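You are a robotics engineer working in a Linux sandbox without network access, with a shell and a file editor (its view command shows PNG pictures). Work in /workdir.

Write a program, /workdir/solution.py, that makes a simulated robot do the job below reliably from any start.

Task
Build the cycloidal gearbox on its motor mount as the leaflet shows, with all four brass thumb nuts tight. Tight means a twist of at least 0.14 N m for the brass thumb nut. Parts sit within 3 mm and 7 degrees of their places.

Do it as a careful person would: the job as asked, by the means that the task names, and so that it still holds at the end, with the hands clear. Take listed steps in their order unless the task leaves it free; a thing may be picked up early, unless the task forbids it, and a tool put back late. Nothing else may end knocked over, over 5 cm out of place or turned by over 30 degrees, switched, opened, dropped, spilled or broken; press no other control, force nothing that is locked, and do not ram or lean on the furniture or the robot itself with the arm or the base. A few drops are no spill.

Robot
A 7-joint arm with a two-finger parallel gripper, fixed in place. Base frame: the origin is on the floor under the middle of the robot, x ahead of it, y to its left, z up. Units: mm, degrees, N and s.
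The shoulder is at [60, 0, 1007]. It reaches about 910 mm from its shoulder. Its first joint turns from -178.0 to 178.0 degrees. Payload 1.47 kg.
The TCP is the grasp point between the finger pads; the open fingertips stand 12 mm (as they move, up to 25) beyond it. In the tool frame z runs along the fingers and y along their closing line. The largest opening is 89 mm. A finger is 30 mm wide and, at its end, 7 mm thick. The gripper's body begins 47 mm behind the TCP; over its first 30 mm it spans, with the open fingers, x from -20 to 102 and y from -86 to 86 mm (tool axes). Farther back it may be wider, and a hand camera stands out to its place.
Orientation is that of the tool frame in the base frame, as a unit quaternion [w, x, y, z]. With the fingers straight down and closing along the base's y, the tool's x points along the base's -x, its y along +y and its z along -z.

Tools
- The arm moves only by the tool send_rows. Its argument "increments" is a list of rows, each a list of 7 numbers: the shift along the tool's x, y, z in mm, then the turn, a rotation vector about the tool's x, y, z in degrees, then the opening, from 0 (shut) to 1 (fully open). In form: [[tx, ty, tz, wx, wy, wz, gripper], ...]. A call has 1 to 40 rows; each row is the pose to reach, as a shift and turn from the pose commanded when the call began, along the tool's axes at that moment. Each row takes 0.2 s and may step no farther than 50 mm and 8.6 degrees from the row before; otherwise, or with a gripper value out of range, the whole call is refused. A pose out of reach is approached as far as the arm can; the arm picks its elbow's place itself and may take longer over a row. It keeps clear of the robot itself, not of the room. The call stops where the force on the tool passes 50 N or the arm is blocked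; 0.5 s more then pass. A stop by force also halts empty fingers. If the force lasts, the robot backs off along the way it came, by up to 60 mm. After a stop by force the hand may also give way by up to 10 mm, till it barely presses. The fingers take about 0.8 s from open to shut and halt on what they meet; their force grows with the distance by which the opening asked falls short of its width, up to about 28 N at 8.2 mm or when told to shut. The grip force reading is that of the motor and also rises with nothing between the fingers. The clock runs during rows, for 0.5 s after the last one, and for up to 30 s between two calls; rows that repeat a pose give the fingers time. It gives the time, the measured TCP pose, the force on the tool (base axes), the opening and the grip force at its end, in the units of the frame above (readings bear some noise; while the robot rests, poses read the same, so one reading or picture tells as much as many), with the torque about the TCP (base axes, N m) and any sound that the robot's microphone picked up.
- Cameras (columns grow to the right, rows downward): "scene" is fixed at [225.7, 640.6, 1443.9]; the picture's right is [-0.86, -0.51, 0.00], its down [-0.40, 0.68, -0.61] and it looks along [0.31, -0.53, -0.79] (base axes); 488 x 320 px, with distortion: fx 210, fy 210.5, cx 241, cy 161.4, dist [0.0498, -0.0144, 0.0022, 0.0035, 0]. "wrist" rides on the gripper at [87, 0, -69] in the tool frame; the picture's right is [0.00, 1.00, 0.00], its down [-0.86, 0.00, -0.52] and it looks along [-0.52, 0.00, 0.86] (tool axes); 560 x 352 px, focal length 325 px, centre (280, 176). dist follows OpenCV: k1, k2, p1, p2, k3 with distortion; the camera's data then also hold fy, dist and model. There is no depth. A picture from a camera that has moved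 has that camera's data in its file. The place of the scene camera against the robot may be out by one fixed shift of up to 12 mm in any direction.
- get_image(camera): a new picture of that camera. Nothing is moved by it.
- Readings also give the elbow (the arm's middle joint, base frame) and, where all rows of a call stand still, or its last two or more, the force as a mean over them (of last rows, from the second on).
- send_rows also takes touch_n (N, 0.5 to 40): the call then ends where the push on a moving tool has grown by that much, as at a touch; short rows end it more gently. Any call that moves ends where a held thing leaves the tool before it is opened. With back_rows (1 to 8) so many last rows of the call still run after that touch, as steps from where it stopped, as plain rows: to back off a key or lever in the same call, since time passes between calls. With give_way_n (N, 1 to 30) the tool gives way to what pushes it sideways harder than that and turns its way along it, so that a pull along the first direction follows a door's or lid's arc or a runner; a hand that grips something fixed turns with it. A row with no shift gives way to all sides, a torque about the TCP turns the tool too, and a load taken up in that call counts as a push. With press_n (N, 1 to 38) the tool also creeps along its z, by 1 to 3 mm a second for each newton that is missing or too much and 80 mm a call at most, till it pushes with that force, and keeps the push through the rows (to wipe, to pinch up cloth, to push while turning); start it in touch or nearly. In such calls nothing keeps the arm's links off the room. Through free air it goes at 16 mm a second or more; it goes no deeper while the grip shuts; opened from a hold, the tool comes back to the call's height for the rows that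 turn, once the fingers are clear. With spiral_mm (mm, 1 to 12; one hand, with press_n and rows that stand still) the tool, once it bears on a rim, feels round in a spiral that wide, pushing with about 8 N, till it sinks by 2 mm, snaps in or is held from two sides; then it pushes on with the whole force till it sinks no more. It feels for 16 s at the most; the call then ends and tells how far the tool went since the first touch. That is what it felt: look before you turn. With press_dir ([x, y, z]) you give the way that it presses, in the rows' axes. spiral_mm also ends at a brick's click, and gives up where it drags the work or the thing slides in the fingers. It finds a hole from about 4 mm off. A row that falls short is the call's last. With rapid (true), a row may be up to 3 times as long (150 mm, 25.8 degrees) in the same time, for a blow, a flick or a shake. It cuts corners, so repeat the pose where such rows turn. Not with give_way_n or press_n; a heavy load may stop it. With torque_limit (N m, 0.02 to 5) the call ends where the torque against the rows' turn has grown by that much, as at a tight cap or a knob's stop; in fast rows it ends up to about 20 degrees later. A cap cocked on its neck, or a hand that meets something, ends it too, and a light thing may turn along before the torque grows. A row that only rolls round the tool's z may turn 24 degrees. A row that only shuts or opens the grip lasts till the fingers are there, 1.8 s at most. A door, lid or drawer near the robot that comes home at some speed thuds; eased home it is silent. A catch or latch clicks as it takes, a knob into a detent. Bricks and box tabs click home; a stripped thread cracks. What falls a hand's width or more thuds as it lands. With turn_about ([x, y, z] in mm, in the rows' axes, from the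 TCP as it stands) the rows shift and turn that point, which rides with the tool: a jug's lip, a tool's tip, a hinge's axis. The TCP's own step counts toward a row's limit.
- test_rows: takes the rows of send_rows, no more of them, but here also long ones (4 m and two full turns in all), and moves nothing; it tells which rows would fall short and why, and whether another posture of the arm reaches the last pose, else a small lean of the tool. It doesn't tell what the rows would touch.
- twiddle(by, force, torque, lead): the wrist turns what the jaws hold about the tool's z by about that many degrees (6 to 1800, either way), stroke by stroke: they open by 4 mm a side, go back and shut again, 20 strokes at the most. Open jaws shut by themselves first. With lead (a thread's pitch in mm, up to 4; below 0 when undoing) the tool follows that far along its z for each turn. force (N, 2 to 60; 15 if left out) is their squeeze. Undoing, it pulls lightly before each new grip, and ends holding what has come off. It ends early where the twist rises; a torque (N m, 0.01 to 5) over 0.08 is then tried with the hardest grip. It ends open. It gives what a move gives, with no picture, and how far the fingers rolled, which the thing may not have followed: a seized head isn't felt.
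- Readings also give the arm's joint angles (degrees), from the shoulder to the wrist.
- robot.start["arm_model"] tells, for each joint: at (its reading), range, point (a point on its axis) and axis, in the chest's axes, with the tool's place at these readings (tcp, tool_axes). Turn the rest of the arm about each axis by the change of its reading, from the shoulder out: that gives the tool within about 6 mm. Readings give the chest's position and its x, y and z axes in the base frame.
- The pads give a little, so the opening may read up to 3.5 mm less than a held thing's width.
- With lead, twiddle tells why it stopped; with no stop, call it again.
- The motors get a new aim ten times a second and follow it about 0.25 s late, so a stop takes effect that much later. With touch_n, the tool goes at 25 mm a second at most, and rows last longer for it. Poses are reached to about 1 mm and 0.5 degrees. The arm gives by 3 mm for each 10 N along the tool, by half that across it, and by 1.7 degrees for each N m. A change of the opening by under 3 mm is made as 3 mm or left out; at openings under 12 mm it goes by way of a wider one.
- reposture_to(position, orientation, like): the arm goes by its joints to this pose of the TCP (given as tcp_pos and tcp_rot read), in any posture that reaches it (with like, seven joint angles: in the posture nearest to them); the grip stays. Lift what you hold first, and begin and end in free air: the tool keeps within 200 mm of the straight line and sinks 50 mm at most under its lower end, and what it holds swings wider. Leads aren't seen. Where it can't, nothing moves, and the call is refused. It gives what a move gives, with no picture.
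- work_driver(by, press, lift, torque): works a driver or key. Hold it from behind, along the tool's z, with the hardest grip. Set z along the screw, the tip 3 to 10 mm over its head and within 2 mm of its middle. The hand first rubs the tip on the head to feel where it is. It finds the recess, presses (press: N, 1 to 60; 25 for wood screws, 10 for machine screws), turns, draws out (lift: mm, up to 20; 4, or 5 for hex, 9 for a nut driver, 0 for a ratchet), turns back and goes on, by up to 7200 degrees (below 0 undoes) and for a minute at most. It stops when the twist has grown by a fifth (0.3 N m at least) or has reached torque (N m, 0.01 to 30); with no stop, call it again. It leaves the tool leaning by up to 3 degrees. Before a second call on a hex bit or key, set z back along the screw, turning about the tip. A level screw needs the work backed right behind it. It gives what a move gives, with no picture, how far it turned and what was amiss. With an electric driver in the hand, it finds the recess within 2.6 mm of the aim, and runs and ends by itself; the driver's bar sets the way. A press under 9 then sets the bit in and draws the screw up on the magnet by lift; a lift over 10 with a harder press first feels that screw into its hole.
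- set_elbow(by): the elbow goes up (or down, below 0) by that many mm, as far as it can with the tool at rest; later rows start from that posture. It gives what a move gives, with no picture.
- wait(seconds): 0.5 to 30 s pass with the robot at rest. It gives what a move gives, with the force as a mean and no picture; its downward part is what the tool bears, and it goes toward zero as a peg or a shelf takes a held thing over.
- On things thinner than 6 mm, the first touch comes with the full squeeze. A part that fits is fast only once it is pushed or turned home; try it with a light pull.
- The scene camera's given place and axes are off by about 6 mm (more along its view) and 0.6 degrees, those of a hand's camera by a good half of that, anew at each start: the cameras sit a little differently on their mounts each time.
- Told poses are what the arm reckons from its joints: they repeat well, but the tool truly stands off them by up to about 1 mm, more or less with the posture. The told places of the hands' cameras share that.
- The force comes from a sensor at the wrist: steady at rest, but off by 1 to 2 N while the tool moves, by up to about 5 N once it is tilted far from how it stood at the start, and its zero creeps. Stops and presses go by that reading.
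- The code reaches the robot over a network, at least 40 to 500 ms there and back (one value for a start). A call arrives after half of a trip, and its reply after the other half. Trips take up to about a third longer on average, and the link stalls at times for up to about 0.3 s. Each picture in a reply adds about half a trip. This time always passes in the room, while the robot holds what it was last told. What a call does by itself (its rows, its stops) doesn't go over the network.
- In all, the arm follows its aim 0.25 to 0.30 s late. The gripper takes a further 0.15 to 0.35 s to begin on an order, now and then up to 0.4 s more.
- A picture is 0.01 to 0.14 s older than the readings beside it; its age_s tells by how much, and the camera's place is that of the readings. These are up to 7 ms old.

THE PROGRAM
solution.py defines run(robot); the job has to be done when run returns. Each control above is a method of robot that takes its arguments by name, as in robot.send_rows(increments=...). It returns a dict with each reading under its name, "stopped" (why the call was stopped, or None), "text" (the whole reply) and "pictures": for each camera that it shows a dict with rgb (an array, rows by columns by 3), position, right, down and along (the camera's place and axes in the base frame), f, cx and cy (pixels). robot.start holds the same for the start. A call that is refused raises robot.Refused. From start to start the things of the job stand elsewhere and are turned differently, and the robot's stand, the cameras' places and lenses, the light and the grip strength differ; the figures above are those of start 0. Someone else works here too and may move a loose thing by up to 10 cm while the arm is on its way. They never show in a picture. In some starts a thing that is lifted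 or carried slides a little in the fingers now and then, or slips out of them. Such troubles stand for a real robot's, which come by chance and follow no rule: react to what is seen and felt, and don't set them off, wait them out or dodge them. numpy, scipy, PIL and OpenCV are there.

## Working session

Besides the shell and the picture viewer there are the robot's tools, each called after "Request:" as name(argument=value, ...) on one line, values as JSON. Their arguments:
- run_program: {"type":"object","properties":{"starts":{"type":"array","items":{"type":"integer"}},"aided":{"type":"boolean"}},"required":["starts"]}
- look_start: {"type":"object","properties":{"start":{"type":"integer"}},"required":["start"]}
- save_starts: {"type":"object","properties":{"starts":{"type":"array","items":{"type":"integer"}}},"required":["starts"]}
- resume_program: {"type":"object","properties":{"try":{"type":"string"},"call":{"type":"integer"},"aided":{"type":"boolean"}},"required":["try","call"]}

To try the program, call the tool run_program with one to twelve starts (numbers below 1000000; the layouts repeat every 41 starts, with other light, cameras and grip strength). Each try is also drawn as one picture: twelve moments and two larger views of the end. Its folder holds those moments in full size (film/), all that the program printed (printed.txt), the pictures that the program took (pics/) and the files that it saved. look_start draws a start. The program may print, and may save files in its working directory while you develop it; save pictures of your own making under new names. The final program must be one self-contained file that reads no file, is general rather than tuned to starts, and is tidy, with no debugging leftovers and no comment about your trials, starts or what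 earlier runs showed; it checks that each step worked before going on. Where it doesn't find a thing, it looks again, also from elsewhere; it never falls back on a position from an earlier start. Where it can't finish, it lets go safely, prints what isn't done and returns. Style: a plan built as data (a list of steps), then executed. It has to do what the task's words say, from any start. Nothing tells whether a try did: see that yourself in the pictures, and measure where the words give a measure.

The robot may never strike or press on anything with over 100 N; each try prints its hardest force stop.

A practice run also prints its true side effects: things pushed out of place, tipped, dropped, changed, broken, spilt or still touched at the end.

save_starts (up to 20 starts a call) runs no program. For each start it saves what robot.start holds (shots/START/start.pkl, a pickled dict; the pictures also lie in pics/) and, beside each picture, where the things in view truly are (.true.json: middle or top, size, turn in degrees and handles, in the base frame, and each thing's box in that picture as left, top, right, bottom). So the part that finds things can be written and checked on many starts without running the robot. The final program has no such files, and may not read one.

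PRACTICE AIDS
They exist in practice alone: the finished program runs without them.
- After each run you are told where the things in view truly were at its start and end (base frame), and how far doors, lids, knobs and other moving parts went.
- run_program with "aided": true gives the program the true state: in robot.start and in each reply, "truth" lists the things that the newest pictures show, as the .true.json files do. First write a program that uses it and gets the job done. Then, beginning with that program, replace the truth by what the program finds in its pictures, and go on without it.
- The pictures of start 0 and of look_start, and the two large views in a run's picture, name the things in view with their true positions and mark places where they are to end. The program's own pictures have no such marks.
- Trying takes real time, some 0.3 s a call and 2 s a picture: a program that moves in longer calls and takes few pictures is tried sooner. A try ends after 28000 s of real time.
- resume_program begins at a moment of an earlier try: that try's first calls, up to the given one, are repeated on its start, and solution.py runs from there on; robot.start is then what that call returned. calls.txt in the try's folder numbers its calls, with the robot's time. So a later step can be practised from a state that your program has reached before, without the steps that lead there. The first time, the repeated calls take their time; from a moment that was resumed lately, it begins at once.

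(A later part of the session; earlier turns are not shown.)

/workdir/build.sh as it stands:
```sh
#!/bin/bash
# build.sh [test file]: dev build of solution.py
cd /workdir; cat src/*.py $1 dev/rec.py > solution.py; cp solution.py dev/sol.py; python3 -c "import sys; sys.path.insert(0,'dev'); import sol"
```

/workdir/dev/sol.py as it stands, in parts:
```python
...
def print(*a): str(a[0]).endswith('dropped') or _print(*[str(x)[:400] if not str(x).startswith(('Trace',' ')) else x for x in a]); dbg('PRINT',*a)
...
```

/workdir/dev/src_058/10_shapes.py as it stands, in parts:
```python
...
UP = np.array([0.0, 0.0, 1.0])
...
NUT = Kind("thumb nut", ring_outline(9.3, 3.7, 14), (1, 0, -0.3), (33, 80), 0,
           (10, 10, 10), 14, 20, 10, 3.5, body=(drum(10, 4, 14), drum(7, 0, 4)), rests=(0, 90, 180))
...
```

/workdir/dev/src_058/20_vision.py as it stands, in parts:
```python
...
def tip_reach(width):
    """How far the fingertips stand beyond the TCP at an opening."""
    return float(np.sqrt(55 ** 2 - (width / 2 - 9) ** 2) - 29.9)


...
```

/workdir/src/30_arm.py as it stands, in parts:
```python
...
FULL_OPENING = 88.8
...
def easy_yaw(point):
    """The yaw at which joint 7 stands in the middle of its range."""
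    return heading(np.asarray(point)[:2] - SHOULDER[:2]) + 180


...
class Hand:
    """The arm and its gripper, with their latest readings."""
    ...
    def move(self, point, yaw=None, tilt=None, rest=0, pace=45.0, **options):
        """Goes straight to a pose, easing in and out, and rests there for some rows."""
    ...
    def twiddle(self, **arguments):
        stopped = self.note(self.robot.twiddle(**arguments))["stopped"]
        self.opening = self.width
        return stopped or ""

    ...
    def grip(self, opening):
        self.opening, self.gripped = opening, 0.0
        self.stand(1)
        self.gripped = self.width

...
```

Request:
run_program(starts=[94,95,96,97,98,99,100,101,102,103,104,105], aided=false)

```text
start 94: the program ran to its end; ended at 2091 s after 508 calls; force stops 0; side effects: none; picture: runs/058_start94/film.png
truly, at the start (base frame, mm): red cam middle [645.0, -218.0, 744.0], turned -6.0 degrees; bronze bush middle [440.0, -419.0, 744.0], turned -48.0 degrees; orange lobed disc middle [286.0, -88.0, 744.0], turned -165.0 degrees; blue cam middle [484.0, -255.0, 744.0], turned -24.0 degrees; bronze bush middle [307.0, -410.0, 744.0], turned -154.0 degrees; teal lobed disc middle [299.0, -336.0, 744.0], turned 62.0 degrees; steel ring pin middle [556.0, 69.0, 768.0], turned -85.0 degrees; steel ring pin middle [559.0, 39.0, 768.0], turned -85.0 degrees; steel ring pin middle [561.0, 9.0, 768.0], turned -85.0 degrees; steel ring pin middle [564.0, -21.0, 768.0], turned -85.0 degrees; steel ring pin middle [588.0, 72.0, 768.0], turned -85.0 degrees; steel ring pin middle [591.0, 42.0, 768.0], turned -85.0 degrees; steel ring pin middle [593.0, 12.0, 768.0], turned -85.0 degrees; steel ring pin middle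 [596.0, -18.0, 768.0], turned -85.0 degrees; dark output flange middle [320.0, -189.0, 766.0], turned -126.0 degrees; square gearbox cover middle [403.0, 58.0, 752.0], turned -117.0 degrees
truly, at the end (base frame, mm): steel ring pin middle [464.0, -172.0, 813.0], turned -135.0 degrees; steel ring pin middle [455.0, -150.0, 813.0], turned 36.0 degrees; steel ring pin middle [464.0, -127.0, 813.0], turned 36.0 degrees; steel ring pin middle [487.0, -118.0, 813.0], turned -9.0 degrees; steel ring pin middle [509.0, -127.0, 813.0], turned -134.0 degrees; steel ring pin middle [519.0, -150.0, 813.0], turned 35.0 degrees; steel ring pin middle [510.0, -173.0, 813.0], turned 35.0 degrees; steel ring pin middle [487.0, -182.0, 813.0], turned -54.0 degrees; dark output flange middle [487.0, -150.0, 830.0], turned -90.0 degrees; square gearbox cover middle [487.0, -150.0, 840.0], turned 180.0 degrees; brass thumb nut middle [527.0, -110.0, 845.0], turned -153.0 degrees; brass thumb nut middle [527.0, -190.0, 845.0], turned 6.0 degrees; brass thumb nut middle [447.0, -190.0, 845.0], turned -58.0 degrees; brass thumb nut middle [447.0, -110.0, 845.0], turned 2.0 degrees; wooden pin block middle [576.0, 24.0, 750.0], turned -85.0 degrees; gearbox leaflet middle [776.0, -80.0, 873.0], turned -92.0 degrees
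The gearbox is built and its four thumb nuts are tight.

start 95: the program ran to its end; ended at 2172 s after 597 calls; force stops 0; side effects: none; picture: runs/058_start95/film.png
truly, at the start (base frame, mm): red cam middle [772.0, -121.0, 744.0], turned 166.0 degrees; bronze bush middle [570.0, -96.0, 744.0], turned 70.0 degrees; orange lobed disc middle [448.0, -263.0, 744.0], turned 89.0 degrees; blue cam middle [539.0, -231.0, 744.0], turned -113.0 degrees; bronze bush middle [764.0, -387.0, 744.0], turned -35.0 degrees; teal lobed disc middle [512.0, -504.0, 744.0], turned 91.0 degrees; steel ring pin middle [620.0, 140.0, 768.0], turned -81.0 degrees; steel ring pin middle [624.0, 111.0, 768.0], turned -81.0 degrees; steel ring pin middle [629.0, 81.0, 768.0], turned -81.0 degrees; steel ring pin middle [634.0, 51.0, 768.0], turned -81.0 degrees; steel ring pin middle [652.0, 145.0, 768.0], turned -81.0 degrees; steel ring pin middle [656.0, 116.0, 768.0], turned -81.0 degrees; steel ring pin middle [661.0, 86.0, 768.0], turned -81.0 degrees; steel ring pin middle [665.0, 56.0, 768.0], turned -81.0 degrees; dark output flange middle [555.0, -397.0, 766.0], turned 152.0 degrees; square gearbox cover middle [465.0, -118.0, 752.0], turned -35.0 degrees
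truly, at the end (base frame, mm): steel ring pin middle [614.0, -172.0, 813.0], turned -135.0 degrees; steel ring pin middle [605.0, -150.0, 813.0], turned 36.0 degrees; steel ring pin middle [614.0, -127.0, 813.0], turned 36.0 degrees; steel ring pin middle [637.0, -118.0, 813.0], turned 2.0 degrees; steel ring pin middle [660.0, -127.0, 813.0], turned -131.0 degrees; steel ring pin middle [669.0, -150.0, 813.0], turned -125.0 degrees; steel ring pin middle [660.0, -172.0, 813.0], turned 33.0 degrees; steel ring pin middle [637.0, -182.0, 813.0], turned -10.0 degrees; dark output flange middle [637.0, -149.0, 830.0], turned 169.0 degrees; square gearbox cover middle [637.0, -149.0, 840.0], turned 0.0 degrees; brass thumb nut middle [677.0, -190.0, 845.0], turned -97.0 degrees; brass thumb nut middle [677.0, -110.0, 845.0], turned 0.0 degrees; brass thumb nut middle [597.0, -110.0, 845.0], turned -103.0 degrees; brass thumb nut middle [597.0, -190.0, 845.0], turned 95.0 degrees; wooden pin block middle [651.0, 102.0, 750.0], turned -78.0 degrees; gearbox leaflet middle [950.0, -66.0, 873.0], turned -94.0 degrees
screw on thumb nut 4: the fingers do not hold the part
The gearbox is built and its four thumb nuts are tight.

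start 96: the program ran to its end; ended at 1991 s after 500 calls; force stops 0; side effects: none; picture: runs/058_start96/film.png
truly, at the start (base frame, mm): red cam middle [687.0, 259.0, 744.0], turned -140.0 degrees; bronze bush middle [707.0, 116.0, 744.0], turned 166.0 degrees; orange lobed disc middle [465.0, 105.0, 744.0], turned 16.0 degrees; blue cam middle [160.0, 316.0, 744.0], turned -72.0 degrees; bronze bush middle [406.0, 200.0, 744.0], turned -52.0 degrees; teal lobed disc middle [617.0, 285.0, 744.0], turned -8.0 degrees; steel ring pin middle [412.0, 465.0, 768.0], turned -35.0 degrees; steel ring pin middle [437.0, 447.0, 768.0], turned -35.0 degrees; steel ring pin middle [461.0, 430.0, 768.0], turned -35.0 degrees; steel ring pin middle [486.0, 413.0, 768.0], turned -35.0 degrees; steel ring pin middle [431.0, 491.0, 768.0], turned -35.0 degrees; steel ring pin middle [455.0, 474.0, 768.0], turned -35.0 degrees; steel ring pin middle [480.0, 456.0, 768.0], turned -35.0 degrees; steel ring pin middle [504.0, 439.0, 768.0], turned -35.0 degrees; dark output flange middle [596.0, 174.0, 766.0], turned -146.0 degrees; square gearbox cover middle [301.0, 397.0, 752.0], turned -165.0 degrees
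truly, at the end (base frame, mm): steel ring pin middle [451.0, 277.0, 813.0], turned -90.0 degrees; steel ring pin middle [428.0, 286.0, 813.0], turned 80.0 degrees; steel ring pin middle [419.0, 309.0, 813.0], turned -80.0 degrees; steel ring pin middle [428.0, 331.0, 813.0], turned 17.0 degrees; steel ring pin middle [451.0, 341.0, 813.0], turned -90.0 degrees; steel ring pin middle [473.0, 331.0, 813.0], turned 103.0 degrees; steel ring pin middle [482.0, 309.0, 813.0], turned 81.0 degrees; steel ring pin middle [473.0, 286.0, 813.0], turned 35.0 degrees; dark output flange middle [451.0, 309.0, 830.0], turned -148.0 degrees; square gearbox cover middle [451.0, 309.0, 840.0], turned 135.0 degrees; brass thumb nut middle [507.0, 309.0, 845.0], turned 46.0 degrees; brass thumb nut middle [450.0, 252.0, 845.0], turned -48.0 degrees; brass thumb nut middle [394.0, 309.0, 845.0], turned -97.0 degrees; brass thumb nut middle [450.0, 366.0, 845.0], turned -30.0 degrees; wooden pin block middle [458.0, 452.0, 750.0], turned -35.0 degrees; gearbox leaflet middle [696.0, 479.0, 873.0], turned -52.0 degrees
The gearbox is built and its four thumb nuts are tight.

start 97: the program ran to its end; ended at 2924 s after 680 calls; force stops 0; side effects: none; picture: runs/058_start97/film.png
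truly, at the start (base frame, mm): red cam middle [367.0, 154.0, 744.0], turned -155.0 degrees; bronze bush middle [496.0, 351.0, 744.0], turned 122.0 degrees; orange lobed disc middle [495.0, 232.0, 744.0], turned 75.0 degrees; blue cam middle [422.0, 263.0, 744.0], turned -112.0 degrees; bronze bush middle [463.0, 103.0, 744.0], turned 129.0 degrees; teal lobed disc middle [559.0, 143.0, 744.0], turned -51.0 degrees; dark output flange middle [597.0, 358.0, 766.0], turned -56.0 degrees; square gearbox cover middle [176.0, 383.0, 752.0], turned -142.0 degrees
truly, at the end (base frame, mm): steel ring pin middle [380.0, 348.0, 813.0], turned -90.0 degrees; steel ring pin middle [357.0, 357.0, 813.0], turned -80.0 degrees; steel ring pin middle [348.0, 380.0, 813.0], turned 82.0 degrees; steel ring pin middle [357.0, 402.0, 813.0], turned 39.0 degrees; steel ring pin middle [380.0, 412.0, 813.0], turned -90.0 degrees; steel ring pin middle [402.0, 402.0, 813.0], turned -80.0 degrees; steel ring pin middle [412.0, 380.0, 813.0], turned 112.0 degrees; steel ring pin middle [402.0, 357.0, 813.0], turned 39.0 degrees; dark output flange middle [380.0, 380.0, 830.0], turned -95.0 degrees; square gearbox cover middle [380.0, 380.0, 840.0], turned -135.0 degrees; brass thumb nut middle [436.0, 380.0, 845.0], turned 56.0 degrees; brass thumb nut middle [323.0, 380.0, 845.0], turned 82.0 degrees; brass thumb nut middle [380.0, 436.0, 845.0], turned 28.0 degrees; brass thumb nut middle [380.0, 323.0, 845.0], turned 179.0 degrees; wooden pin block middle [307.0, 615.0, 750.0], turned -22.0 degrees; gearbox leaflet middle [656.0, 550.0, 873.0], turned -44.0 degrees
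fit ring pin 2: the fingers do not hold the part
fit output flange: the fingers do not hold the part
The gearbox is built and its four thumb nuts are tight.

start 98: the program ran to its end; ended at 2672 s after 545 calls; force stops 0; side effects: none; picture: runs/058_start98/film.png
truly, at the start (base frame, mm): red cam middle [603.0, -537.0, 744.0], turned -166.0 degrees; bronze bush middle [306.0, -298.0, 744.0], turned 97.0 degrees; orange lobed disc middle [589.0, -105.0, 744.0], turned -122.0 degrees; blue cam middle [652.0, -416.0, 744.0], turned 2.0 degrees; bronze bush middle [654.0, -342.0, 744.0], turned 140.0 degrees; teal lobed disc middle [347.0, -435.0, 744.0], turned 108.0 degrees; steel ring pin middle [556.0, 66.0, 768.0], turned -87.0 degrees; steel ring pin middle [558.0, 36.0, 768.0], turned -87.0 degrees; steel ring pin middle [559.0, 6.0, 768.0], turned -87.0 degrees; steel ring pin middle [561.0, -24.0, 768.0], turned -87.0 degrees; steel ring pin middle [588.0, 68.0, 768.0], turned -87.0 degrees; steel ring pin middle [590.0, 38.0, 768.0], turned -87.0 degrees; steel ring pin middle [591.0, 8.0, 768.0], turned -87.0 degrees; steel ring pin middle [593.0, -22.0, 768.0], turned -87.0 degrees; dark output flange middle [295.0, -153.0, 766.0], turned -111.0 degrees; square gearbox cover middle [399.0, -4.0, 752.0], turned 167.0 degrees
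truly, at the end (base frame, mm): steel ring pin middle [464.0, -222.0, 813.0], turned -135.0 degrees; steel ring pin middle [455.0, -200.0, 813.0], turned 100.0 degrees; steel ring pin middle [464.0, -177.0, 813.0], turned 35.0 degrees; steel ring pin middle [487.0, -168.0, 813.0], turned -10.0 degrees; steel ring pin middle [510.0, -177.0, 813.0], turned -135.0 degrees; steel ring pin middle [519.0, -200.0, 813.0], turned 99.0 degrees; steel ring pin middle [510.0, -222.0, 813.0], turned 36.0 degrees; steel ring pin middle [487.0, -232.0, 813.0], turned -55.0 degrees; dark output flange middle [487.0, -200.0, 830.0], turned -88.0 degrees; square gearbox cover middle [488.0, -200.0, 840.0], turned 180.0 degrees; brass thumb nut middle [447.0, -160.0, 845.0], turned -152.0 degrees; brass thumb nut middle [527.0, -160.0, 845.0], turned 146.0 degrees; brass thumb nut middle [447.0, -240.0, 845.0], turned -141.0 degrees; brass thumb nut middle [527.0, -240.0, 845.0], turned -173.0 degrees; wooden pin block middle [573.0, 22.0, 750.0], turned -87.0 degrees; gearbox leaflet middle [763.0, -89.0, 873.0], turned -93.0 degrees
The gearbox is built and its four thumb nuts are tight.

start 99: the program ran to its end; ended at 2808 s after 630 calls; force stops 0; side effects: none; picture: runs/058_start99/film.png
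truly, at the start (base frame, mm): red cam middle [369.0, 348.0, 744.0], turned -46.0 degrees; bronze bush middle [350.0, 310.0, 744.0], turned 68.0 degrees; orange lobed disc middle [729.0, 124.0, 744.0], turned -24.0 degrees; blue cam middle [555.0, 267.0, 744.0], turned -149.0 degrees; bronze bush middle [634.0, 339.0, 744.0], turned 147.0 degrees; teal lobed disc middle [775.0, 327.0, 744.0], turned 127.0 degrees; steel ring pin middle [381.0, 594.0, 768.0], turned -29.0 degrees; steel ring pin middle [407.0, 579.0, 768.0], turned -29.0 degrees; steel ring pin middle [433.0, 565.0, 768.0], turned -29.0 degrees; steel ring pin middle [460.0, 550.0, 768.0], turned -29.0 degrees; steel ring pin middle [397.0, 622.0, 768.0], turned -29.0 degrees; steel ring pin middle [423.0, 607.0, 768.0], turned -29.0 degrees; steel ring pin middle [449.0, 593.0, 768.0], turned -29.0 degrees; steel ring pin middle [475.0, 578.0, 768.0], turned -29.0 degrees; dark output flange middle [801.0, 223.0, 766.0], turned 173.0 degrees; square gearbox cover middle [254.0, 462.0, 752.0], turned -153.0 degrees
truly, at the end (base frame, mm): steel ring pin middle [521.0, 348.0, 813.0], turned -90.0 degrees; steel ring pin middle [498.0, 357.0, 813.0], turned 80.0 degrees; steel ring pin middle [489.0, 380.0, 813.0], turned 80.0 degrees; steel ring pin middle [498.0, 402.0, 813.0], turned 35.0 degrees; steel ring pin middle [521.0, 412.0, 813.0], turned -90.0 degrees; steel ring pin middle [544.0, 402.0, 813.0], turned 80.0 degrees; steel ring pin middle [553.0, 380.0, 813.0], turned 80.0 degrees; steel ring pin middle [544.0, 357.0, 813.0], turned 134.0 degrees; dark output flange middle [521.0, 380.0, 830.0], turned -146.0 degrees; square gearbox cover middle [521.0, 380.0, 840.0], turned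 135.0 degrees; brass thumb nut middle [465.0, 380.0, 845.0], turned 104.0 degrees; brass thumb nut middle [521.0, 436.0, 845.0], turned -94.0 degrees; brass thumb nut middle [578.0, 380.0, 845.0], turned 6.0 degrees; brass thumb nut middle [521.0, 323.0, 845.0], turned 84.0 degrees; wooden pin block middle [428.0, 586.0, 750.0], turned -29.0 degrees; gearbox leaflet middle [762.0, 576.0, 873.0], turned -39.0 degrees
fit bronze bush 2: the fingers do not hold the part
fit cover: the fingers do not hold the part
The gearbox is built and its four thumb nuts are tight.

start 100: the program ran to its end; ended at 2312 s after 610 calls; force stops 0; side effects: none; picture: runs/058_start100/film.png
truly, at the start (base frame, mm): red cam middle [389.0, -325.0, 744.0], turned 58.0 degrees; bronze bush middle [380.0, -132.0, 744.0], turned -178.0 degrees; orange lobed disc middle [318.0, -219.0, 744.0], turned -146.0 degrees; blue cam middle [401.0, -482.0, 744.0], turned -153.0 degrees; bronze bush middle [591.0, -133.0, 744.0], turned 33.0 degrees; teal lobed disc middle [529.0, -326.0, 744.0], turned 138.0 degrees; steel ring pin middle [535.0, 60.0, 768.0], turned -70.0 degrees; steel ring pin middle [545.0, 32.0, 768.0], turned -70.0 degrees; steel ring pin middle [555.0, 4.0, 768.0], turned -70.0 degrees; steel ring pin middle [566.0, -24.0, 768.0], turned -70.0 degrees; steel ring pin middle [565.0, 71.0, 768.0], turned -70.0 degrees; steel ring pin middle [575.0, 43.0, 768.0], turned -70.0 degrees; steel ring pin middle [585.0, 15.0, 768.0], turned -70.0 degrees; steel ring pin middle [596.0, -13.0, 768.0], turned -70.0 degrees; dark output flange middle [531.0, -421.0, 766.0], turned 160.0 degrees; square gearbox cover middle [383.0, 83.0, 752.0], turned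 87.0 degrees
truly, at the end (base frame, mm): steel ring pin middle [465.0, -172.0, 813.0], turned -125.0 degrees; steel ring pin middle [455.0, -150.0, 813.0], turned 35.0 degrees; steel ring pin middle [464.0, -127.0, 813.0], turned 36.0 degrees; steel ring pin middle [487.0, -118.0, 813.0], turned -9.0 degrees; steel ring pin middle [510.0, -127.0, 813.0], turned -135.0 degrees; steel ring pin middle [519.0, -150.0, 813.0], turned 36.0 degrees; steel ring pin middle [510.0, -172.0, 813.0], turned 36.0 degrees; steel ring pin middle [487.0, -182.0, 813.0], turned -55.0 degrees; dark output flange middle [487.0, -149.0, 830.0], turned 167.0 degrees; square gearbox cover middle [487.0, -149.0, 840.0], turned 90.0 degrees; brass thumb nut middle [527.0, -110.0, 845.0], turned 110.0 degrees; brass thumb nut middle [447.0, -110.0, 845.0], turned 130.0 degrees; brass thumb nut middle [527.0, -190.0, 845.0], turned -50.0 degrees; brass thumb nut middle [447.0, -190.0, 845.0], turned 85.0 degrees; wooden pin block middle [565.0, 23.0, 750.0], turned -70.0 degrees; gearbox leaflet middle [771.0, -120.0, 873.0], turned -84.0 degrees
fit red cam: the fingers do not hold the part
fit red cam: the red cam stays 22 mm over its seat
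fit blue cam: the blue cam stays 14 mm over its seat
The gearbox is built and its four thumb nuts are tight.

start 101: the program ran to its end; ended at 2179 s after 563 calls; force stops 0; side effects: none; picture: runs/058_start101/film.png
truly, at the start (base frame, mm): red cam middle [481.0, -358.0, 744.0], turned 84.0 degrees; bronze bush middle [601.0, -92.0, 744.0], turned 159.0 degrees; orange lobed disc middle [390.0, -300.0, 744.0], turned -11.0 degrees; blue cam middle [367.0, -99.0, 744.0], turned -53.0 degrees; bronze bush middle [626.0, -363.0, 744.0], turned 33.0 degrees; teal lobed disc middle [484.0, -287.0, 744.0], turned 144.0 degrees; steel ring pin middle [574.0, 169.0, 768.0], turned -106.0 degrees; steel ring pin middle [566.0, 141.0, 768.0], turned -106.0 degrees; steel ring pin middle [557.0, 112.0, 768.0], turned -106.0 degrees; steel ring pin middle [549.0, 83.0, 768.0], turned -106.0 degrees; steel ring pin middle [605.0, 160.0, 768.0], turned -106.0 degrees; steel ring pin middle [596.0, 132.0, 768.0], turned -106.0 degrees; steel ring pin middle [588.0, 103.0, 768.0], turned -106.0 degrees; steel ring pin middle [580.0, 74.0, 768.0], turned -106.0 degrees; dark output flange middle [573.0, -273.0, 766.0], turned -89.0 degrees; square gearbox cover middle [402.0, 133.0, 752.0], turned -175.0 degrees
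truly, at the end (base frame, mm): steel ring pin middle [464.0, -122.0, 813.0], turned -161.0 degrees; steel ring pin middle [455.0, -100.0, 813.0], turned -126.0 degrees; steel ring pin middle [464.0, -77.0, 813.0], turned -126.0 degrees; steel ring pin middle [487.0, -68.0, 813.0], turned -170.0 degrees; steel ring pin middle [510.0, -77.0, 813.0], turned -144.0 degrees; steel ring pin middle [519.0, -100.0, 813.0], turned -125.0 degrees; steel ring pin middle [510.0, -122.0, 813.0], turned -125.0 degrees; steel ring pin middle [487.0, -132.0, 813.0], turned -170.0 degrees; dark output flange middle [487.0, -99.0, 830.0], turned -89.0 degrees; square gearbox cover middle [488.0, -100.0, 840.0], turned 180.0 degrees; brass thumb nut middle [447.0, -60.0, 845.0], turned -82.0 degrees; brass thumb nut middle [447.0, -140.0, 845.0], turned -75.0 degrees; brass thumb nut middle [527.0, -60.0, 845.0], turned -90.0 degrees; brass thumb nut middle [527.0, -140.0, 845.0], turned -166.0 degrees; gearbox leaflet middle [769.0, -34.0, 873.0], turned -95.0 degrees; wooden pin block middle [577.0, 122.0, 750.0], turned -106.0 degrees
fit blue cam: the fingers do not hold the part
The gearbox is built and its four thumb nuts are tight.

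start 102: the program ran to its end; ended at 2201 s after 542 calls; force stops 0; side effects: none; picture: runs/058_start102/film.png
truly, at the start (base frame, mm): red cam middle [680.0, 132.0, 744.0], turned 71.0 degrees; bronze bush middle [625.0, 72.0, 744.0], turned 173.0 degrees; orange lobed disc middle [486.0, 229.0, 744.0], turned -31.0 degrees; bronze bush middle [668.0, 184.0, 744.0], turned 177.0 degrees; teal lobed disc middle [739.0, 84.0, 744.0], turned -159.0 degrees; dark output flange middle [542.0, 156.0, 766.0], turned 65.0 degrees; square gearbox cover middle [354.0, 377.0, 752.0], turned 9.0 degrees; brass thumb nut middle [354.0, 525.0, 747.0], turned -100.0 degrees; brass thumb nut middle [555.0, 431.0, 747.0], turned 69.0 degrees; brass thumb nut middle [414.0, 211.0, 747.0], turned -51.0 degrees; brass thumb nut middle [698.0, 329.0, 747.0], turned -94.0 degrees
truly, at the end (base frame, mm): steel ring pin middle [556.0, 242.0, 813.0], turned -98.0 degrees; steel ring pin middle [534.0, 251.0, 813.0], turned -80.0 degrees; steel ring pin middle [524.0, 274.0, 813.0], turned -81.0 degrees; steel ring pin middle [534.0, 296.0, 813.0], turned 35.0 degrees; steel ring pin middle [557.0, 306.0, 813.0], turned -100.0 degrees; steel ring pin middle [579.0, 296.0, 813.0], turned -81.0 degrees; steel ring pin middle [588.0, 273.0, 813.0], turned -80.0 degrees; steel ring pin middle [579.0, 251.0, 813.0], turned 36.0 degrees; dark output flange middle [556.0, 274.0, 830.0], turned 163.0 degrees; square gearbox cover middle [557.0, 273.0, 840.0], turned -45.0 degrees; brass thumb nut middle [556.0, 330.0, 845.0], turned 149.0 degrees; brass thumb nut middle [613.0, 274.0, 845.0], turned 44.0 degrees; brass thumb nut middle [556.0, 217.0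, 845.0], turned -107.0 degrees; brass thumb nut middle [500.0, 274.0, 845.0], turned -102.0 degrees; wooden pin block middle [434.0, 471.0, 750.0], turned -41.0 degrees; gearbox leaflet middle [766.0, 498.0, 873.0], turned -46.0 degrees
The gearbox is built and its four thumb nuts are tight.

start 103: the program ran to its end; ended at 2353 s after 540 calls; force stops 0; side effects: none; picture: runs/058_start103/film.png
truly, at the start (base frame, mm): red cam middle [661.0, 176.0, 744.0], turned 130.0 degrees; bronze bush middle [567.0, 60.0, 744.0], turned 127.0 degrees; orange lobed disc middle [387.0, 243.0, 744.0], turned 34.0 degrees; blue cam middle [375.0, 375.0, 744.0], turned 33.0 degrees; bronze bush middle [543.0, 422.0, 744.0], turned 141.0 degrees; teal lobed disc middle [514.0, 159.0, 744.0], turned -165.0 degrees; steel ring pin middle [333.0, 605.0, 768.0], turned -47.0 degrees; steel ring pin middle [353.0, 583.0, 768.0], turned -47.0 degrees; steel ring pin middle [373.0, 561.0, 768.0], turned -47.0 degrees; steel ring pin middle [394.0, 539.0, 768.0], turned -47.0 degrees; steel ring pin middle [356.0, 627.0, 768.0], turned -47.0 degrees; steel ring pin middle [377.0, 605.0, 768.0], turned -47.0 degrees; steel ring pin middle [397.0, 583.0, 768.0], turned -47.0 degrees; steel ring pin middle [417.0, 561.0, 768.0], turned -47.0 degrees; dark output flange middle [634.0, 310.0, 766.0], turned -116.0 degrees; square gearbox cover middle [210.0, 461.0, 752.0], turned -165.0 degrees
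truly, at the end (base frame, mm): steel ring pin middle [486.0, 312.0, 813.0], turned -110.0 degrees; steel ring pin middle [463.0, 322.0, 813.0], turned -80.0 degrees; steel ring pin middle [454.0, 344.0, 813.0], turned -80.0 degrees; steel ring pin middle [463.0, 367.0, 813.0], turned -125.0 degrees; steel ring pin middle [486.0, 377.0, 813.0], turned -100.0 degrees; steel ring pin middle [509.0, 367.0, 813.0], turned -81.0 degrees; steel ring pin middle [518.0, 344.0, 813.0], turned -81.0 degrees; steel ring pin middle [508.0, 322.0, 813.0], turned -125.0 degrees; dark output flange middle [486.0, 344.0, 830.0], turned -96.0 degrees; square gearbox cover middle [486.0, 345.0, 840.0], turned 135.0 degrees; brass thumb nut middle [542.0, 344.0, 845.0], turned -105.0 degrees; brass thumb nut middle [486.0, 288.0, 845.0], turned -121.0 degrees; brass thumb nut middle [429.0, 344.0, 845.0], turned 64.0 degrees; brass thumb nut middle [486.0, 401.0, 845.0], turned -17.0 degrees; gearbox leaflet middle [733.0, 469.0, 873.0], turned -43.0 degrees; wooden pin block middle [375.0, 582.0, 750.0], turned -48.0 degrees
fit red cam: the fingers do not hold the part
screw on thumb nut 1: the controller broke the call off; the robot may have moved
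The gearbox is built and its four thumb nuts are tight.

start 104: the program ran to its end; ended at 2452 s after 822 calls; force stops 0; side effects: none; picture: runs/058_start104/film.png
truly, at the start (base frame, mm): red cam middle [573.0, 67.0, 744.0], turned -95.0 degrees; bronze bush middle [752.0, 1.0, 744.0], turned -48.0 degrees; orange lobed disc middle [522.0, -202.0, 744.0], turned 2.0 degrees; blue cam middle [486.0, -32.0, 744.0], turned 160.0 degrees; bronze bush middle [689.0, -147.0, 744.0], turned 73.0 degrees; teal lobed disc middle [782.0, -126.0, 744.0], turned 70.0 degrees; steel ring pin middle [353.0, 0.0, 768.0], turned 3.0 degrees; steel ring pin middle [383.0, 1.0, 768.0], turned 3.0 degrees; steel ring pin middle [413.0, 3.0, 768.0], turned 3.0 degrees; steel ring pin middle [443.0, 4.0, 768.0], turned 3.0 degrees; steel ring pin middle [351.0, 32.0, 768.0], turned 3.0 degrees; steel ring pin middle [381.0, 33.0, 768.0], turned 3.0 degrees; steel ring pin middle [411.0, 35.0, 768.0], turned 3.0 degrees; steel ring pin middle [441.0, 36.0, 768.0], turned 3.0 degrees; dark output flange middle [807.0, 107.0, 766.0], turned 5.0 degrees; square gearbox cover middle [323.0, -116.0, 752.0], turned -139.0 degrees
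truly, at the end (base frame, mm): steel ring pin middle [632.0, -13.0, 813.0], turned 0.0 degrees; steel ring pin middle [623.0, 9.0, 813.0], turned -45.0 degrees; steel ring pin middle [600.0, 19.0, 813.0], turned 0.0 degrees; steel ring pin middle [577.0, 9.0, 813.0], turned 125.0 degrees; steel ring pin middle [568.0, -13.0, 813.0], turned 45.0 degrees; steel ring pin middle [577.0, -36.0, 813.0], turned -45.0 degrees; steel ring pin middle [600.0, -45.0, 813.0], turned 0.0 degrees; steel ring pin middle [622.0, -36.0, 813.0], turned 44.0 degrees; dark output flange middle [600.0, -13.0, 830.0], turned -103.0 degrees; square gearbox cover middle [600.0, -14.0, 840.0], turned -90.0 degrees; brass thumb nut middle [560.0, -53.0, 845.0], turned 178.0 degrees; brass thumb nut middle [640.0, -53.0, 845.0], turned -98.0 degrees; brass thumb nut middle [560.0, 27.0, 845.0], turned 39.0 degrees; brass thumb nut middle [640.0, 27.0, 845.0], turned -126.0 degrees; wooden pin block middle [397.0, 18.0, 750.0], turned 3.0 degrees; gearbox leaflet middle [612.0, 286.0, 873.0], turned 1.0 degrees
fit red cam: the fingers do not hold the part
fit blue cam: the fingers do not hold the part
fit output flange: the fingers do not hold the part
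screw on thumb nut 4: the fingers do not hold the part
screw on thumb nut 4: the fingers do not hold the part
The gearbox is built and its four thumb nuts are tight.

start 105: the program ran to its end; ended at 3022 s after 689 calls; force stops 0; side effects: none; picture: runs/058_start105/film.png
truly, at the start (base frame, mm): red cam middle [520.0, 457.0, 744.0], turned -169.0 degrees; bronze bush middle [712.0, 128.0, 744.0], turned 10.0 degrees; orange lobed disc middle [486.0, 234.0, 744.0], turned 74.0 degrees; blue cam middle [699.0, 398.0, 744.0], turned 53.0 degrees; bronze bush middle [483.0, 131.0, 744.0], turned 48.0 degrees; teal lobed disc middle [780.0, 238.0, 744.0], turned 1.0 degrees; steel ring pin middle [449.0, 574.0, 768.0], turned -75.0 degrees; steel ring pin middle [457.0, 545.0, 768.0], turned -75.0 degrees; steel ring pin middle [465.0, 516.0, 768.0], turned -75.0 degrees; dark output flange middle [660.0, 256.0, 766.0], turned 121.0 degrees; square gearbox cover middle [332.0, 356.0, 752.0], turned 60.0 degrees; brass thumb nut middle [449.0, 383.0, 747.0], turned 59.0 degrees; brass thumb nut middle [270.0, 434.0, 747.0], turned 155.0 degrees; brass thumb nut middle [430.0, 320.0, 747.0], turned 121.0 degrees; brass thumb nut middle [523.0, 624.0, 747.0], turned -90.0 degrees
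truly, at the end (base frame, mm): steel ring pin middle [556.0, 313.0, 813.0], turned -132.0 degrees; steel ring pin middle [534.0, 322.0, 813.0], turned -89.0 degrees; steel ring pin middle [524.0, 344.0, 813.0], turned -82.0 degrees; steel ring pin middle [534.0, 367.0, 813.0], turned -130.0 degrees; steel ring pin middle [557.0, 376.0, 813.0], turned -95.0 degrees; steel ring pin middle [579.0, 367.0, 813.0], turned -90.0 degrees; steel ring pin middle [589.0, 344.0, 813.0], turned -81.0 degrees; steel ring pin middle [579.0, 322.0, 813.0], turned -126.0 degrees; dark output flange middle [556.0, 345.0, 830.0], turned 110.0 degrees; square gearbox cover middle [557.0, 345.0, 840.0], turned 45.0 degrees; brass thumb nut middle [613.0, 344.0, 845.0], turned -49.0 degrees; brass thumb nut middle [556.0, 288.0, 845.0], turned 121.0 degrees; brass thumb nut middle [556.0, 401.0, 845.0], turned 62.0 degrees; brass thumb nut middle [500.0, 344.0, 845.0], turned -126.0 degrees; wooden pin block middle [445.0, 526.0, 750.0], turned -74.0 degrees; gearbox leaflet middle [852.0, 476.0, 873.0], turned -35.0 degrees
fit bronze bush 1: the fingers do not hold the part
fit orange disc: the fingers do not hold the part
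The gearbox is built and its four thumb nuts are tight.
```

```bash
cd /workdir; grep -n -m1 -B6 -A22 "twiddle" runs/058_start103/calls.txt | cut -d- -f2- | tr '\n' ';'; echo; tail -2 runs/058_start103/calls.txt; cat dev/t_tw4.py
```

```text
436 873.9 s send_rows;437 875.0 s send_rows;438 877.9 s send_rows;439 879.3 s send_rows;440 880.7 s send_rows;441 882.5 s send_rows;442:442 944.6 s twiddle;443 1004.1 s twiddle;444 1036.8 s twiddle;445 1099.9 s send_rows;446 1101.3 s send_rows;447 1103.8 s send_rows;448 1105.6 s send_rows;449 1106.7 s send_rows;450 1108.3 s send_rows;451 1111.4 s send_rows;452 1123.0 s twiddle;453 1188.0 s twiddle;454 1248.8 s twiddle;455 1324.6 s twiddle;456 1367.2 s twiddle;457 1368.1 s send_rows;458 1369.9 s send_rows;459 1371.3 s send_rows;460 1373.9 s send_rows;461 1375.6 s send_rows;462 1376.8 s send_rows;463 1378.3 s send_rows;464 1384.1 s send_rows;
538 2350.2 s send_rows
539 2352.8 s send_rows

def run(robot):
    h=Hand(robot); p=h.at.copy()
    def nut():
        T=[t for c in ('scene','wrist') for t in robot.get_image(camera=c).get('truth') or [] if 'nut' in t['name'] and apart(t['centre'],p)<8]
        return (T[0]['yaw']) if T else None
    print(nut())
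    for by,tq,lead,f in ((1800,0.14,1,15),*[(1800,0.21,0.05,15)]*4,*[(1800,0.21,0.05,60)]*2,(1800,0.14,0.05,15),(1800,0.16,0.05,15)):
        r=robot.twiddle(by=by,lead=lead,torque=tq,force=f); print(by,tq,f,r['time_s'],r['fingers rolled'],r['strokes'],r['tcp_pos'][2],nut(),(r['stopped'] or '').replace('the twist at the wrist rose to the torque asked for','ok'))
    h.note(r); h.opening=32; h.move(h.at,easy_yaw(h.at)+60); print('free',[h.stand(1)['moment'][2] for _ in range(3)],nut())
    h.grip(0)
    for k in range(8):
        r=h.send([[0,0,0,0,0,2.*(i+1)] for i in range(6)]); print(r['moment'][2],r['finger_force'],r['contact_force'],nut())
    h.grip(32); print(nut())
```

View /workdir/runs/058_start103/film.png

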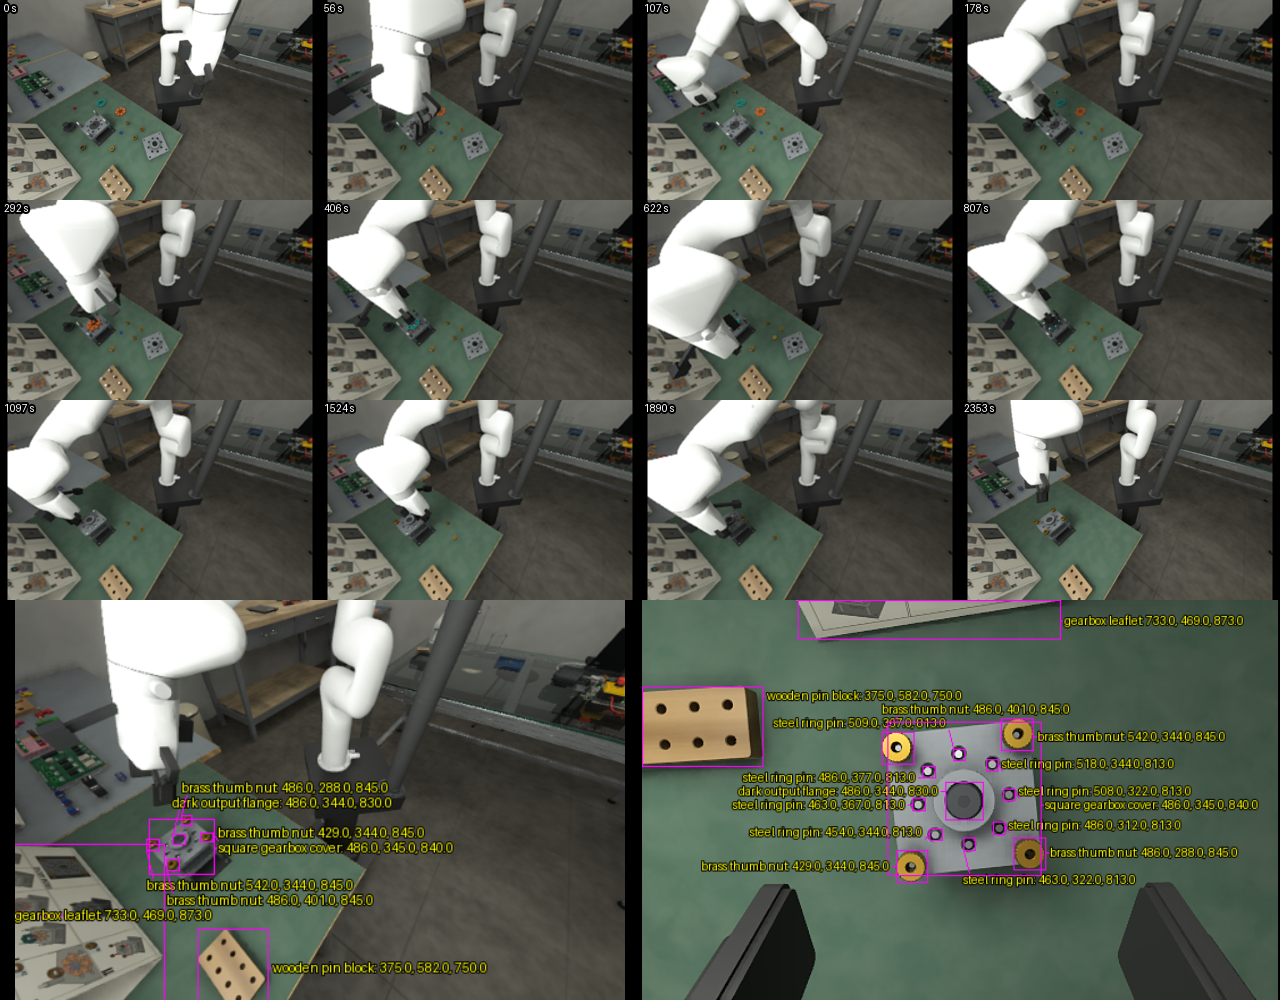

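```bash
cd /workdir && tail -1 runs/058_start94/calls.txt && cat > dev/t_tw5.py <<'EOF'

def run(robot):
    h=Hand(robot); home=(h.at.copy(),h.yaw,h.tilt)
    def nuts(): return sorted((tuple(t['centre']),t['yaw']) for t in robot.get_image(camera='wrist')['truth'] if 'nut' in t['name'])
    before=nuts(); print('before',before)
    for c,_ in before:
        if abs(c[2]-845)>1: continue
        p=np.array(c)+(-7+NUT.tips+tip_reach(NUT.width))*UP
        h.opening=32; h.move(p+70*UP,easy_yaw(p),0,rest=2); h.move(p,touch_n=4)
        print(c,h.twiddle(by=90,lead=0.05,torque=0.14)); h.grip(32); h.move(h.at+70*UP)
    h.opening=FULL_OPENING; h.move(*home,rest=2); print('after',nuts())
EOF
./build.sh dev/t_tw5.py
```

```text
508 2091.0 s send_rows
```

Request:
resume_program(try="058_start94", call=508, aided=true)

```text
start 94: the program ran to its end; ended at 2092 s after 3 calls; force stops 0; side effects: none; picture: runs/059_start94/film.png
truly, at the start (base frame, mm): red cam middle [645.0, -218.0, 744.0], turned -6.0 degrees; bronze bush middle [440.0, -419.0, 744.0], turned -48.0 degrees; orange lobed disc middle [286.0, -88.0, 744.0], turned -165.0 degrees; blue cam middle [484.0, -255.0, 744.0], turned -24.0 degrees; bronze bush middle [307.0, -410.0, 744.0], turned -154.0 degrees; teal lobed disc middle [299.0, -336.0, 744.0], turned 62.0 degrees; steel ring pin middle [556.0, 69.0, 768.0], turned -85.0 degrees; steel ring pin middle [559.0, 39.0, 768.0], turned -85.0 degrees; steel ring pin middle [561.0, 9.0, 768.0], turned -85.0 degrees; steel ring pin middle [564.0, -21.0, 768.0], turned -85.0 degrees; steel ring pin middle [588.0, 72.0, 768.0], turned -85.0 degrees; steel ring pin middle [591.0, 42.0, 768.0], turned -85.0 degrees; steel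 ring pin middle [593.0, 12.0, 768.0], turned -85.0 degrees; steel ring pin middle [596.0, -18.0, 768.0], turned -85.0 degrees; dark output flange middle [320.0, -189.0, 766.0], turned -126.0 degrees; square gearbox cover middle [403.0, 58.0, 752.0], turned -117.0 degrees
truly, at the end (base frame, mm): steel ring pin middle [464.0, -172.0, 813.0], turned -135.0 degrees; steel ring pin middle [455.0, -150.0, 813.0], turned 36.0 degrees; steel ring pin middle [464.0, -127.0, 813.0], turned 36.0 degrees; steel ring pin middle [487.0, -118.0, 813.0], turned -9.0 degrees; steel ring pin middle [509.0, -127.0, 813.0], turned -134.0 degrees; steel ring pin middle [519.0, -150.0, 813.0], turned 35.0 degrees; steel ring pin middle [510.0, -173.0, 813.0], turned 35.0 degrees; steel ring pin middle [487.0, -182.0, 813.0], turned -54.0 degrees; dark output flange middle [487.0, -150.0, 830.0], turned -90.0 degrees; square gearbox cover middle [487.0, -150.0, 840.0], turned 180.0 degrees; brass thumb nut middle [527.0, -110.0, 845.0], turned -153.0 degrees; brass thumb nut middle [527.0, -190.0, 845.0], turned 6.0 degrees; brass thumb nut middle [447.0, -190.0, 845.0], turned -58.0 degrees; brass thumb nut middle [447.0, -110.0, 845.0], turned 2.0 degrees; wooden pin block middle [576.0, 24.0, 750.0], turned -85.0 degrees; gearbox leaflet middle [776.0, -80.0, 873.0], turned -92.0 degrees
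before []
after []
real s 2 cpu 0
```

```bash
cd /workdir && cp dev/final_058.py solution.py && md5sum solution.py runs/058_start105/solution.py && grep -n -i "dbg\|truth\|open(\|pickle\|start [0-9]\|TODO" solution.py; grep -n "print(" solution.py
```

```text
d77d68b4f404cb3d0775e956e13c3e01  solution.py
d77d68b4f404cb3d0775e956e13c3e01  runs/058_start105/solution.py
1695:                print(f"{step.what}: {trouble}")
1739:            print("Not done:", "; ".join(step.what for step in PLAN[number:]))
1741:    print("The gearbox is built and its four thumb nuts are tight.")
```

```bash
cd /workdir && cat > dev/t_tw5.py <<'EOF'

def run(robot):
    h=Hand(robot); home=(h.at.copy(),h.yaw,h.tilt)
    for c in ((527,-110,845),(527,-190,845),(447,-190,845),(447,-110,845)):
        p=np.array(c)+(-6.5+NUT.tips+tip_reach(NUT.width))*UP
        h.opening=32; h.move(p+70*UP,easy_yaw(p),0,rest=2); h.move(p,touch_n=4)
        print(c,h.twiddle(by=90,lead=0.05,torque=0.14)); h.grip(32); h.move(h.at+70*UP)
    h.opening=FULL_OPENING; h.move(*home,rest=2)
EOF
./build.sh dev/t_tw5.py
```

```text
(no output)
```

Request:
resume_program(try="058_start94", call=508, aided=true)

```text
start 94: the program ran to its end; ended at 2173 s after 21 calls; force stops 0; side effects: none; picture: runs/060_start94/film.png
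truly, at the start (base frame, mm): red cam middle [645.0, -218.0, 744.0], turned -6.0 degrees; bronze bush middle [440.0, -419.0, 744.0], turned -48.0 degrees; orange lobed disc middle [286.0, -88.0, 744.0], turned -165.0 degrees; blue cam middle [484.0, -255.0, 744.0], turned -24.0 degrees; bronze bush middle [307.0, -410.0, 744.0], turned -154.0 degrees; teal lobed disc middle [299.0, -336.0, 744.0], turned 62.0 degrees; steel ring pin middle [556.0, 69.0, 768.0], turned -85.0 degrees; steel ring pin middle [559.0, 39.0, 768.0], turned -85.0 degrees; steel ring pin middle [561.0, 9.0, 768.0], turned -85.0 degrees; steel ring pin middle [564.0, -21.0, 768.0], turned -85.0 degrees; steel ring pin middle [588.0, 72.0, 768.0], turned -85.0 degrees; steel ring pin middle [591.0, 42.0, 768.0], turned -85.0 degrees; steel ring pin middle [593.0, 12.0, 768.0], turned -85.0 degrees; steel ring pin middle [596.0, -18.0, 768.0], turned -85.0 degrees; dark output flange middle [320.0, -189.0, 766.0], turned -126.0 degrees; square gearbox cover middle [403.0, 58.0, 752.0], turned -117.0 degrees
truly, at the end (base frame, mm): steel ring pin middle [464.0, -172.0, 813.0], turned -135.0 degrees; steel ring pin middle [455.0, -150.0, 813.0], turned 36.0 degrees; steel ring pin middle [464.0, -127.0, 813.0], turned 36.0 degrees; steel ring pin middle [487.0, -118.0, 813.0], turned -9.0 degrees; steel ring pin middle [509.0, -127.0, 813.0], turned -134.0 degrees; steel ring pin middle [519.0, -150.0, 813.0], turned 35.0 degrees; steel ring pin middle [510.0, -173.0, 813.0], turned 35.0 degrees; steel ring pin middle [487.0, -182.0, 813.0], turned -54.0 degrees; dark output flange middle [487.0, -150.0, 830.0], turned -90.0 degrees; square gearbox cover middle [487.0, -150.0, 840.0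], turned 180.0 degrees; brass thumb nut middle [527.0, -110.0, 845.0], turned -153.0 degrees; brass thumb nut middle [527.0, -190.0, 845.0], turned 6.0 degrees; brass thumb nut middle [447.0, -190.0, 845.0], turned -58.0 degrees; brass thumb nut middle [447.0, -110.0, 845.0], turned 1.0 degrees; wooden pin block middle [576.0, 24.0, 750.0], turned -85.0 degrees; gearbox leaflet middle [776.0, -80.0, 873.0], turned -92.0 degrees
(527, -110, 845) the twist at the wrist rose to the torque asked for
(527, -190, 845) the twist at the wrist rose to the torque asked for
(447, -190, 845) the twist at the wrist rose to the torque asked for
(447, -110, 845) the twist at the wrist rose to the torque asked for
real s 72 cpu 0
```

```bash
cd /workdir && cp dev/final_058.py solution.py && md5sum solution.py runs/058_start105/solution.py
```

```text
d77d68b4f404cb3d0775e956e13c3e01  solution.py
d77d68b4f404cb3d0775e956e13c3e01  runs/058_start105/solution.py
```

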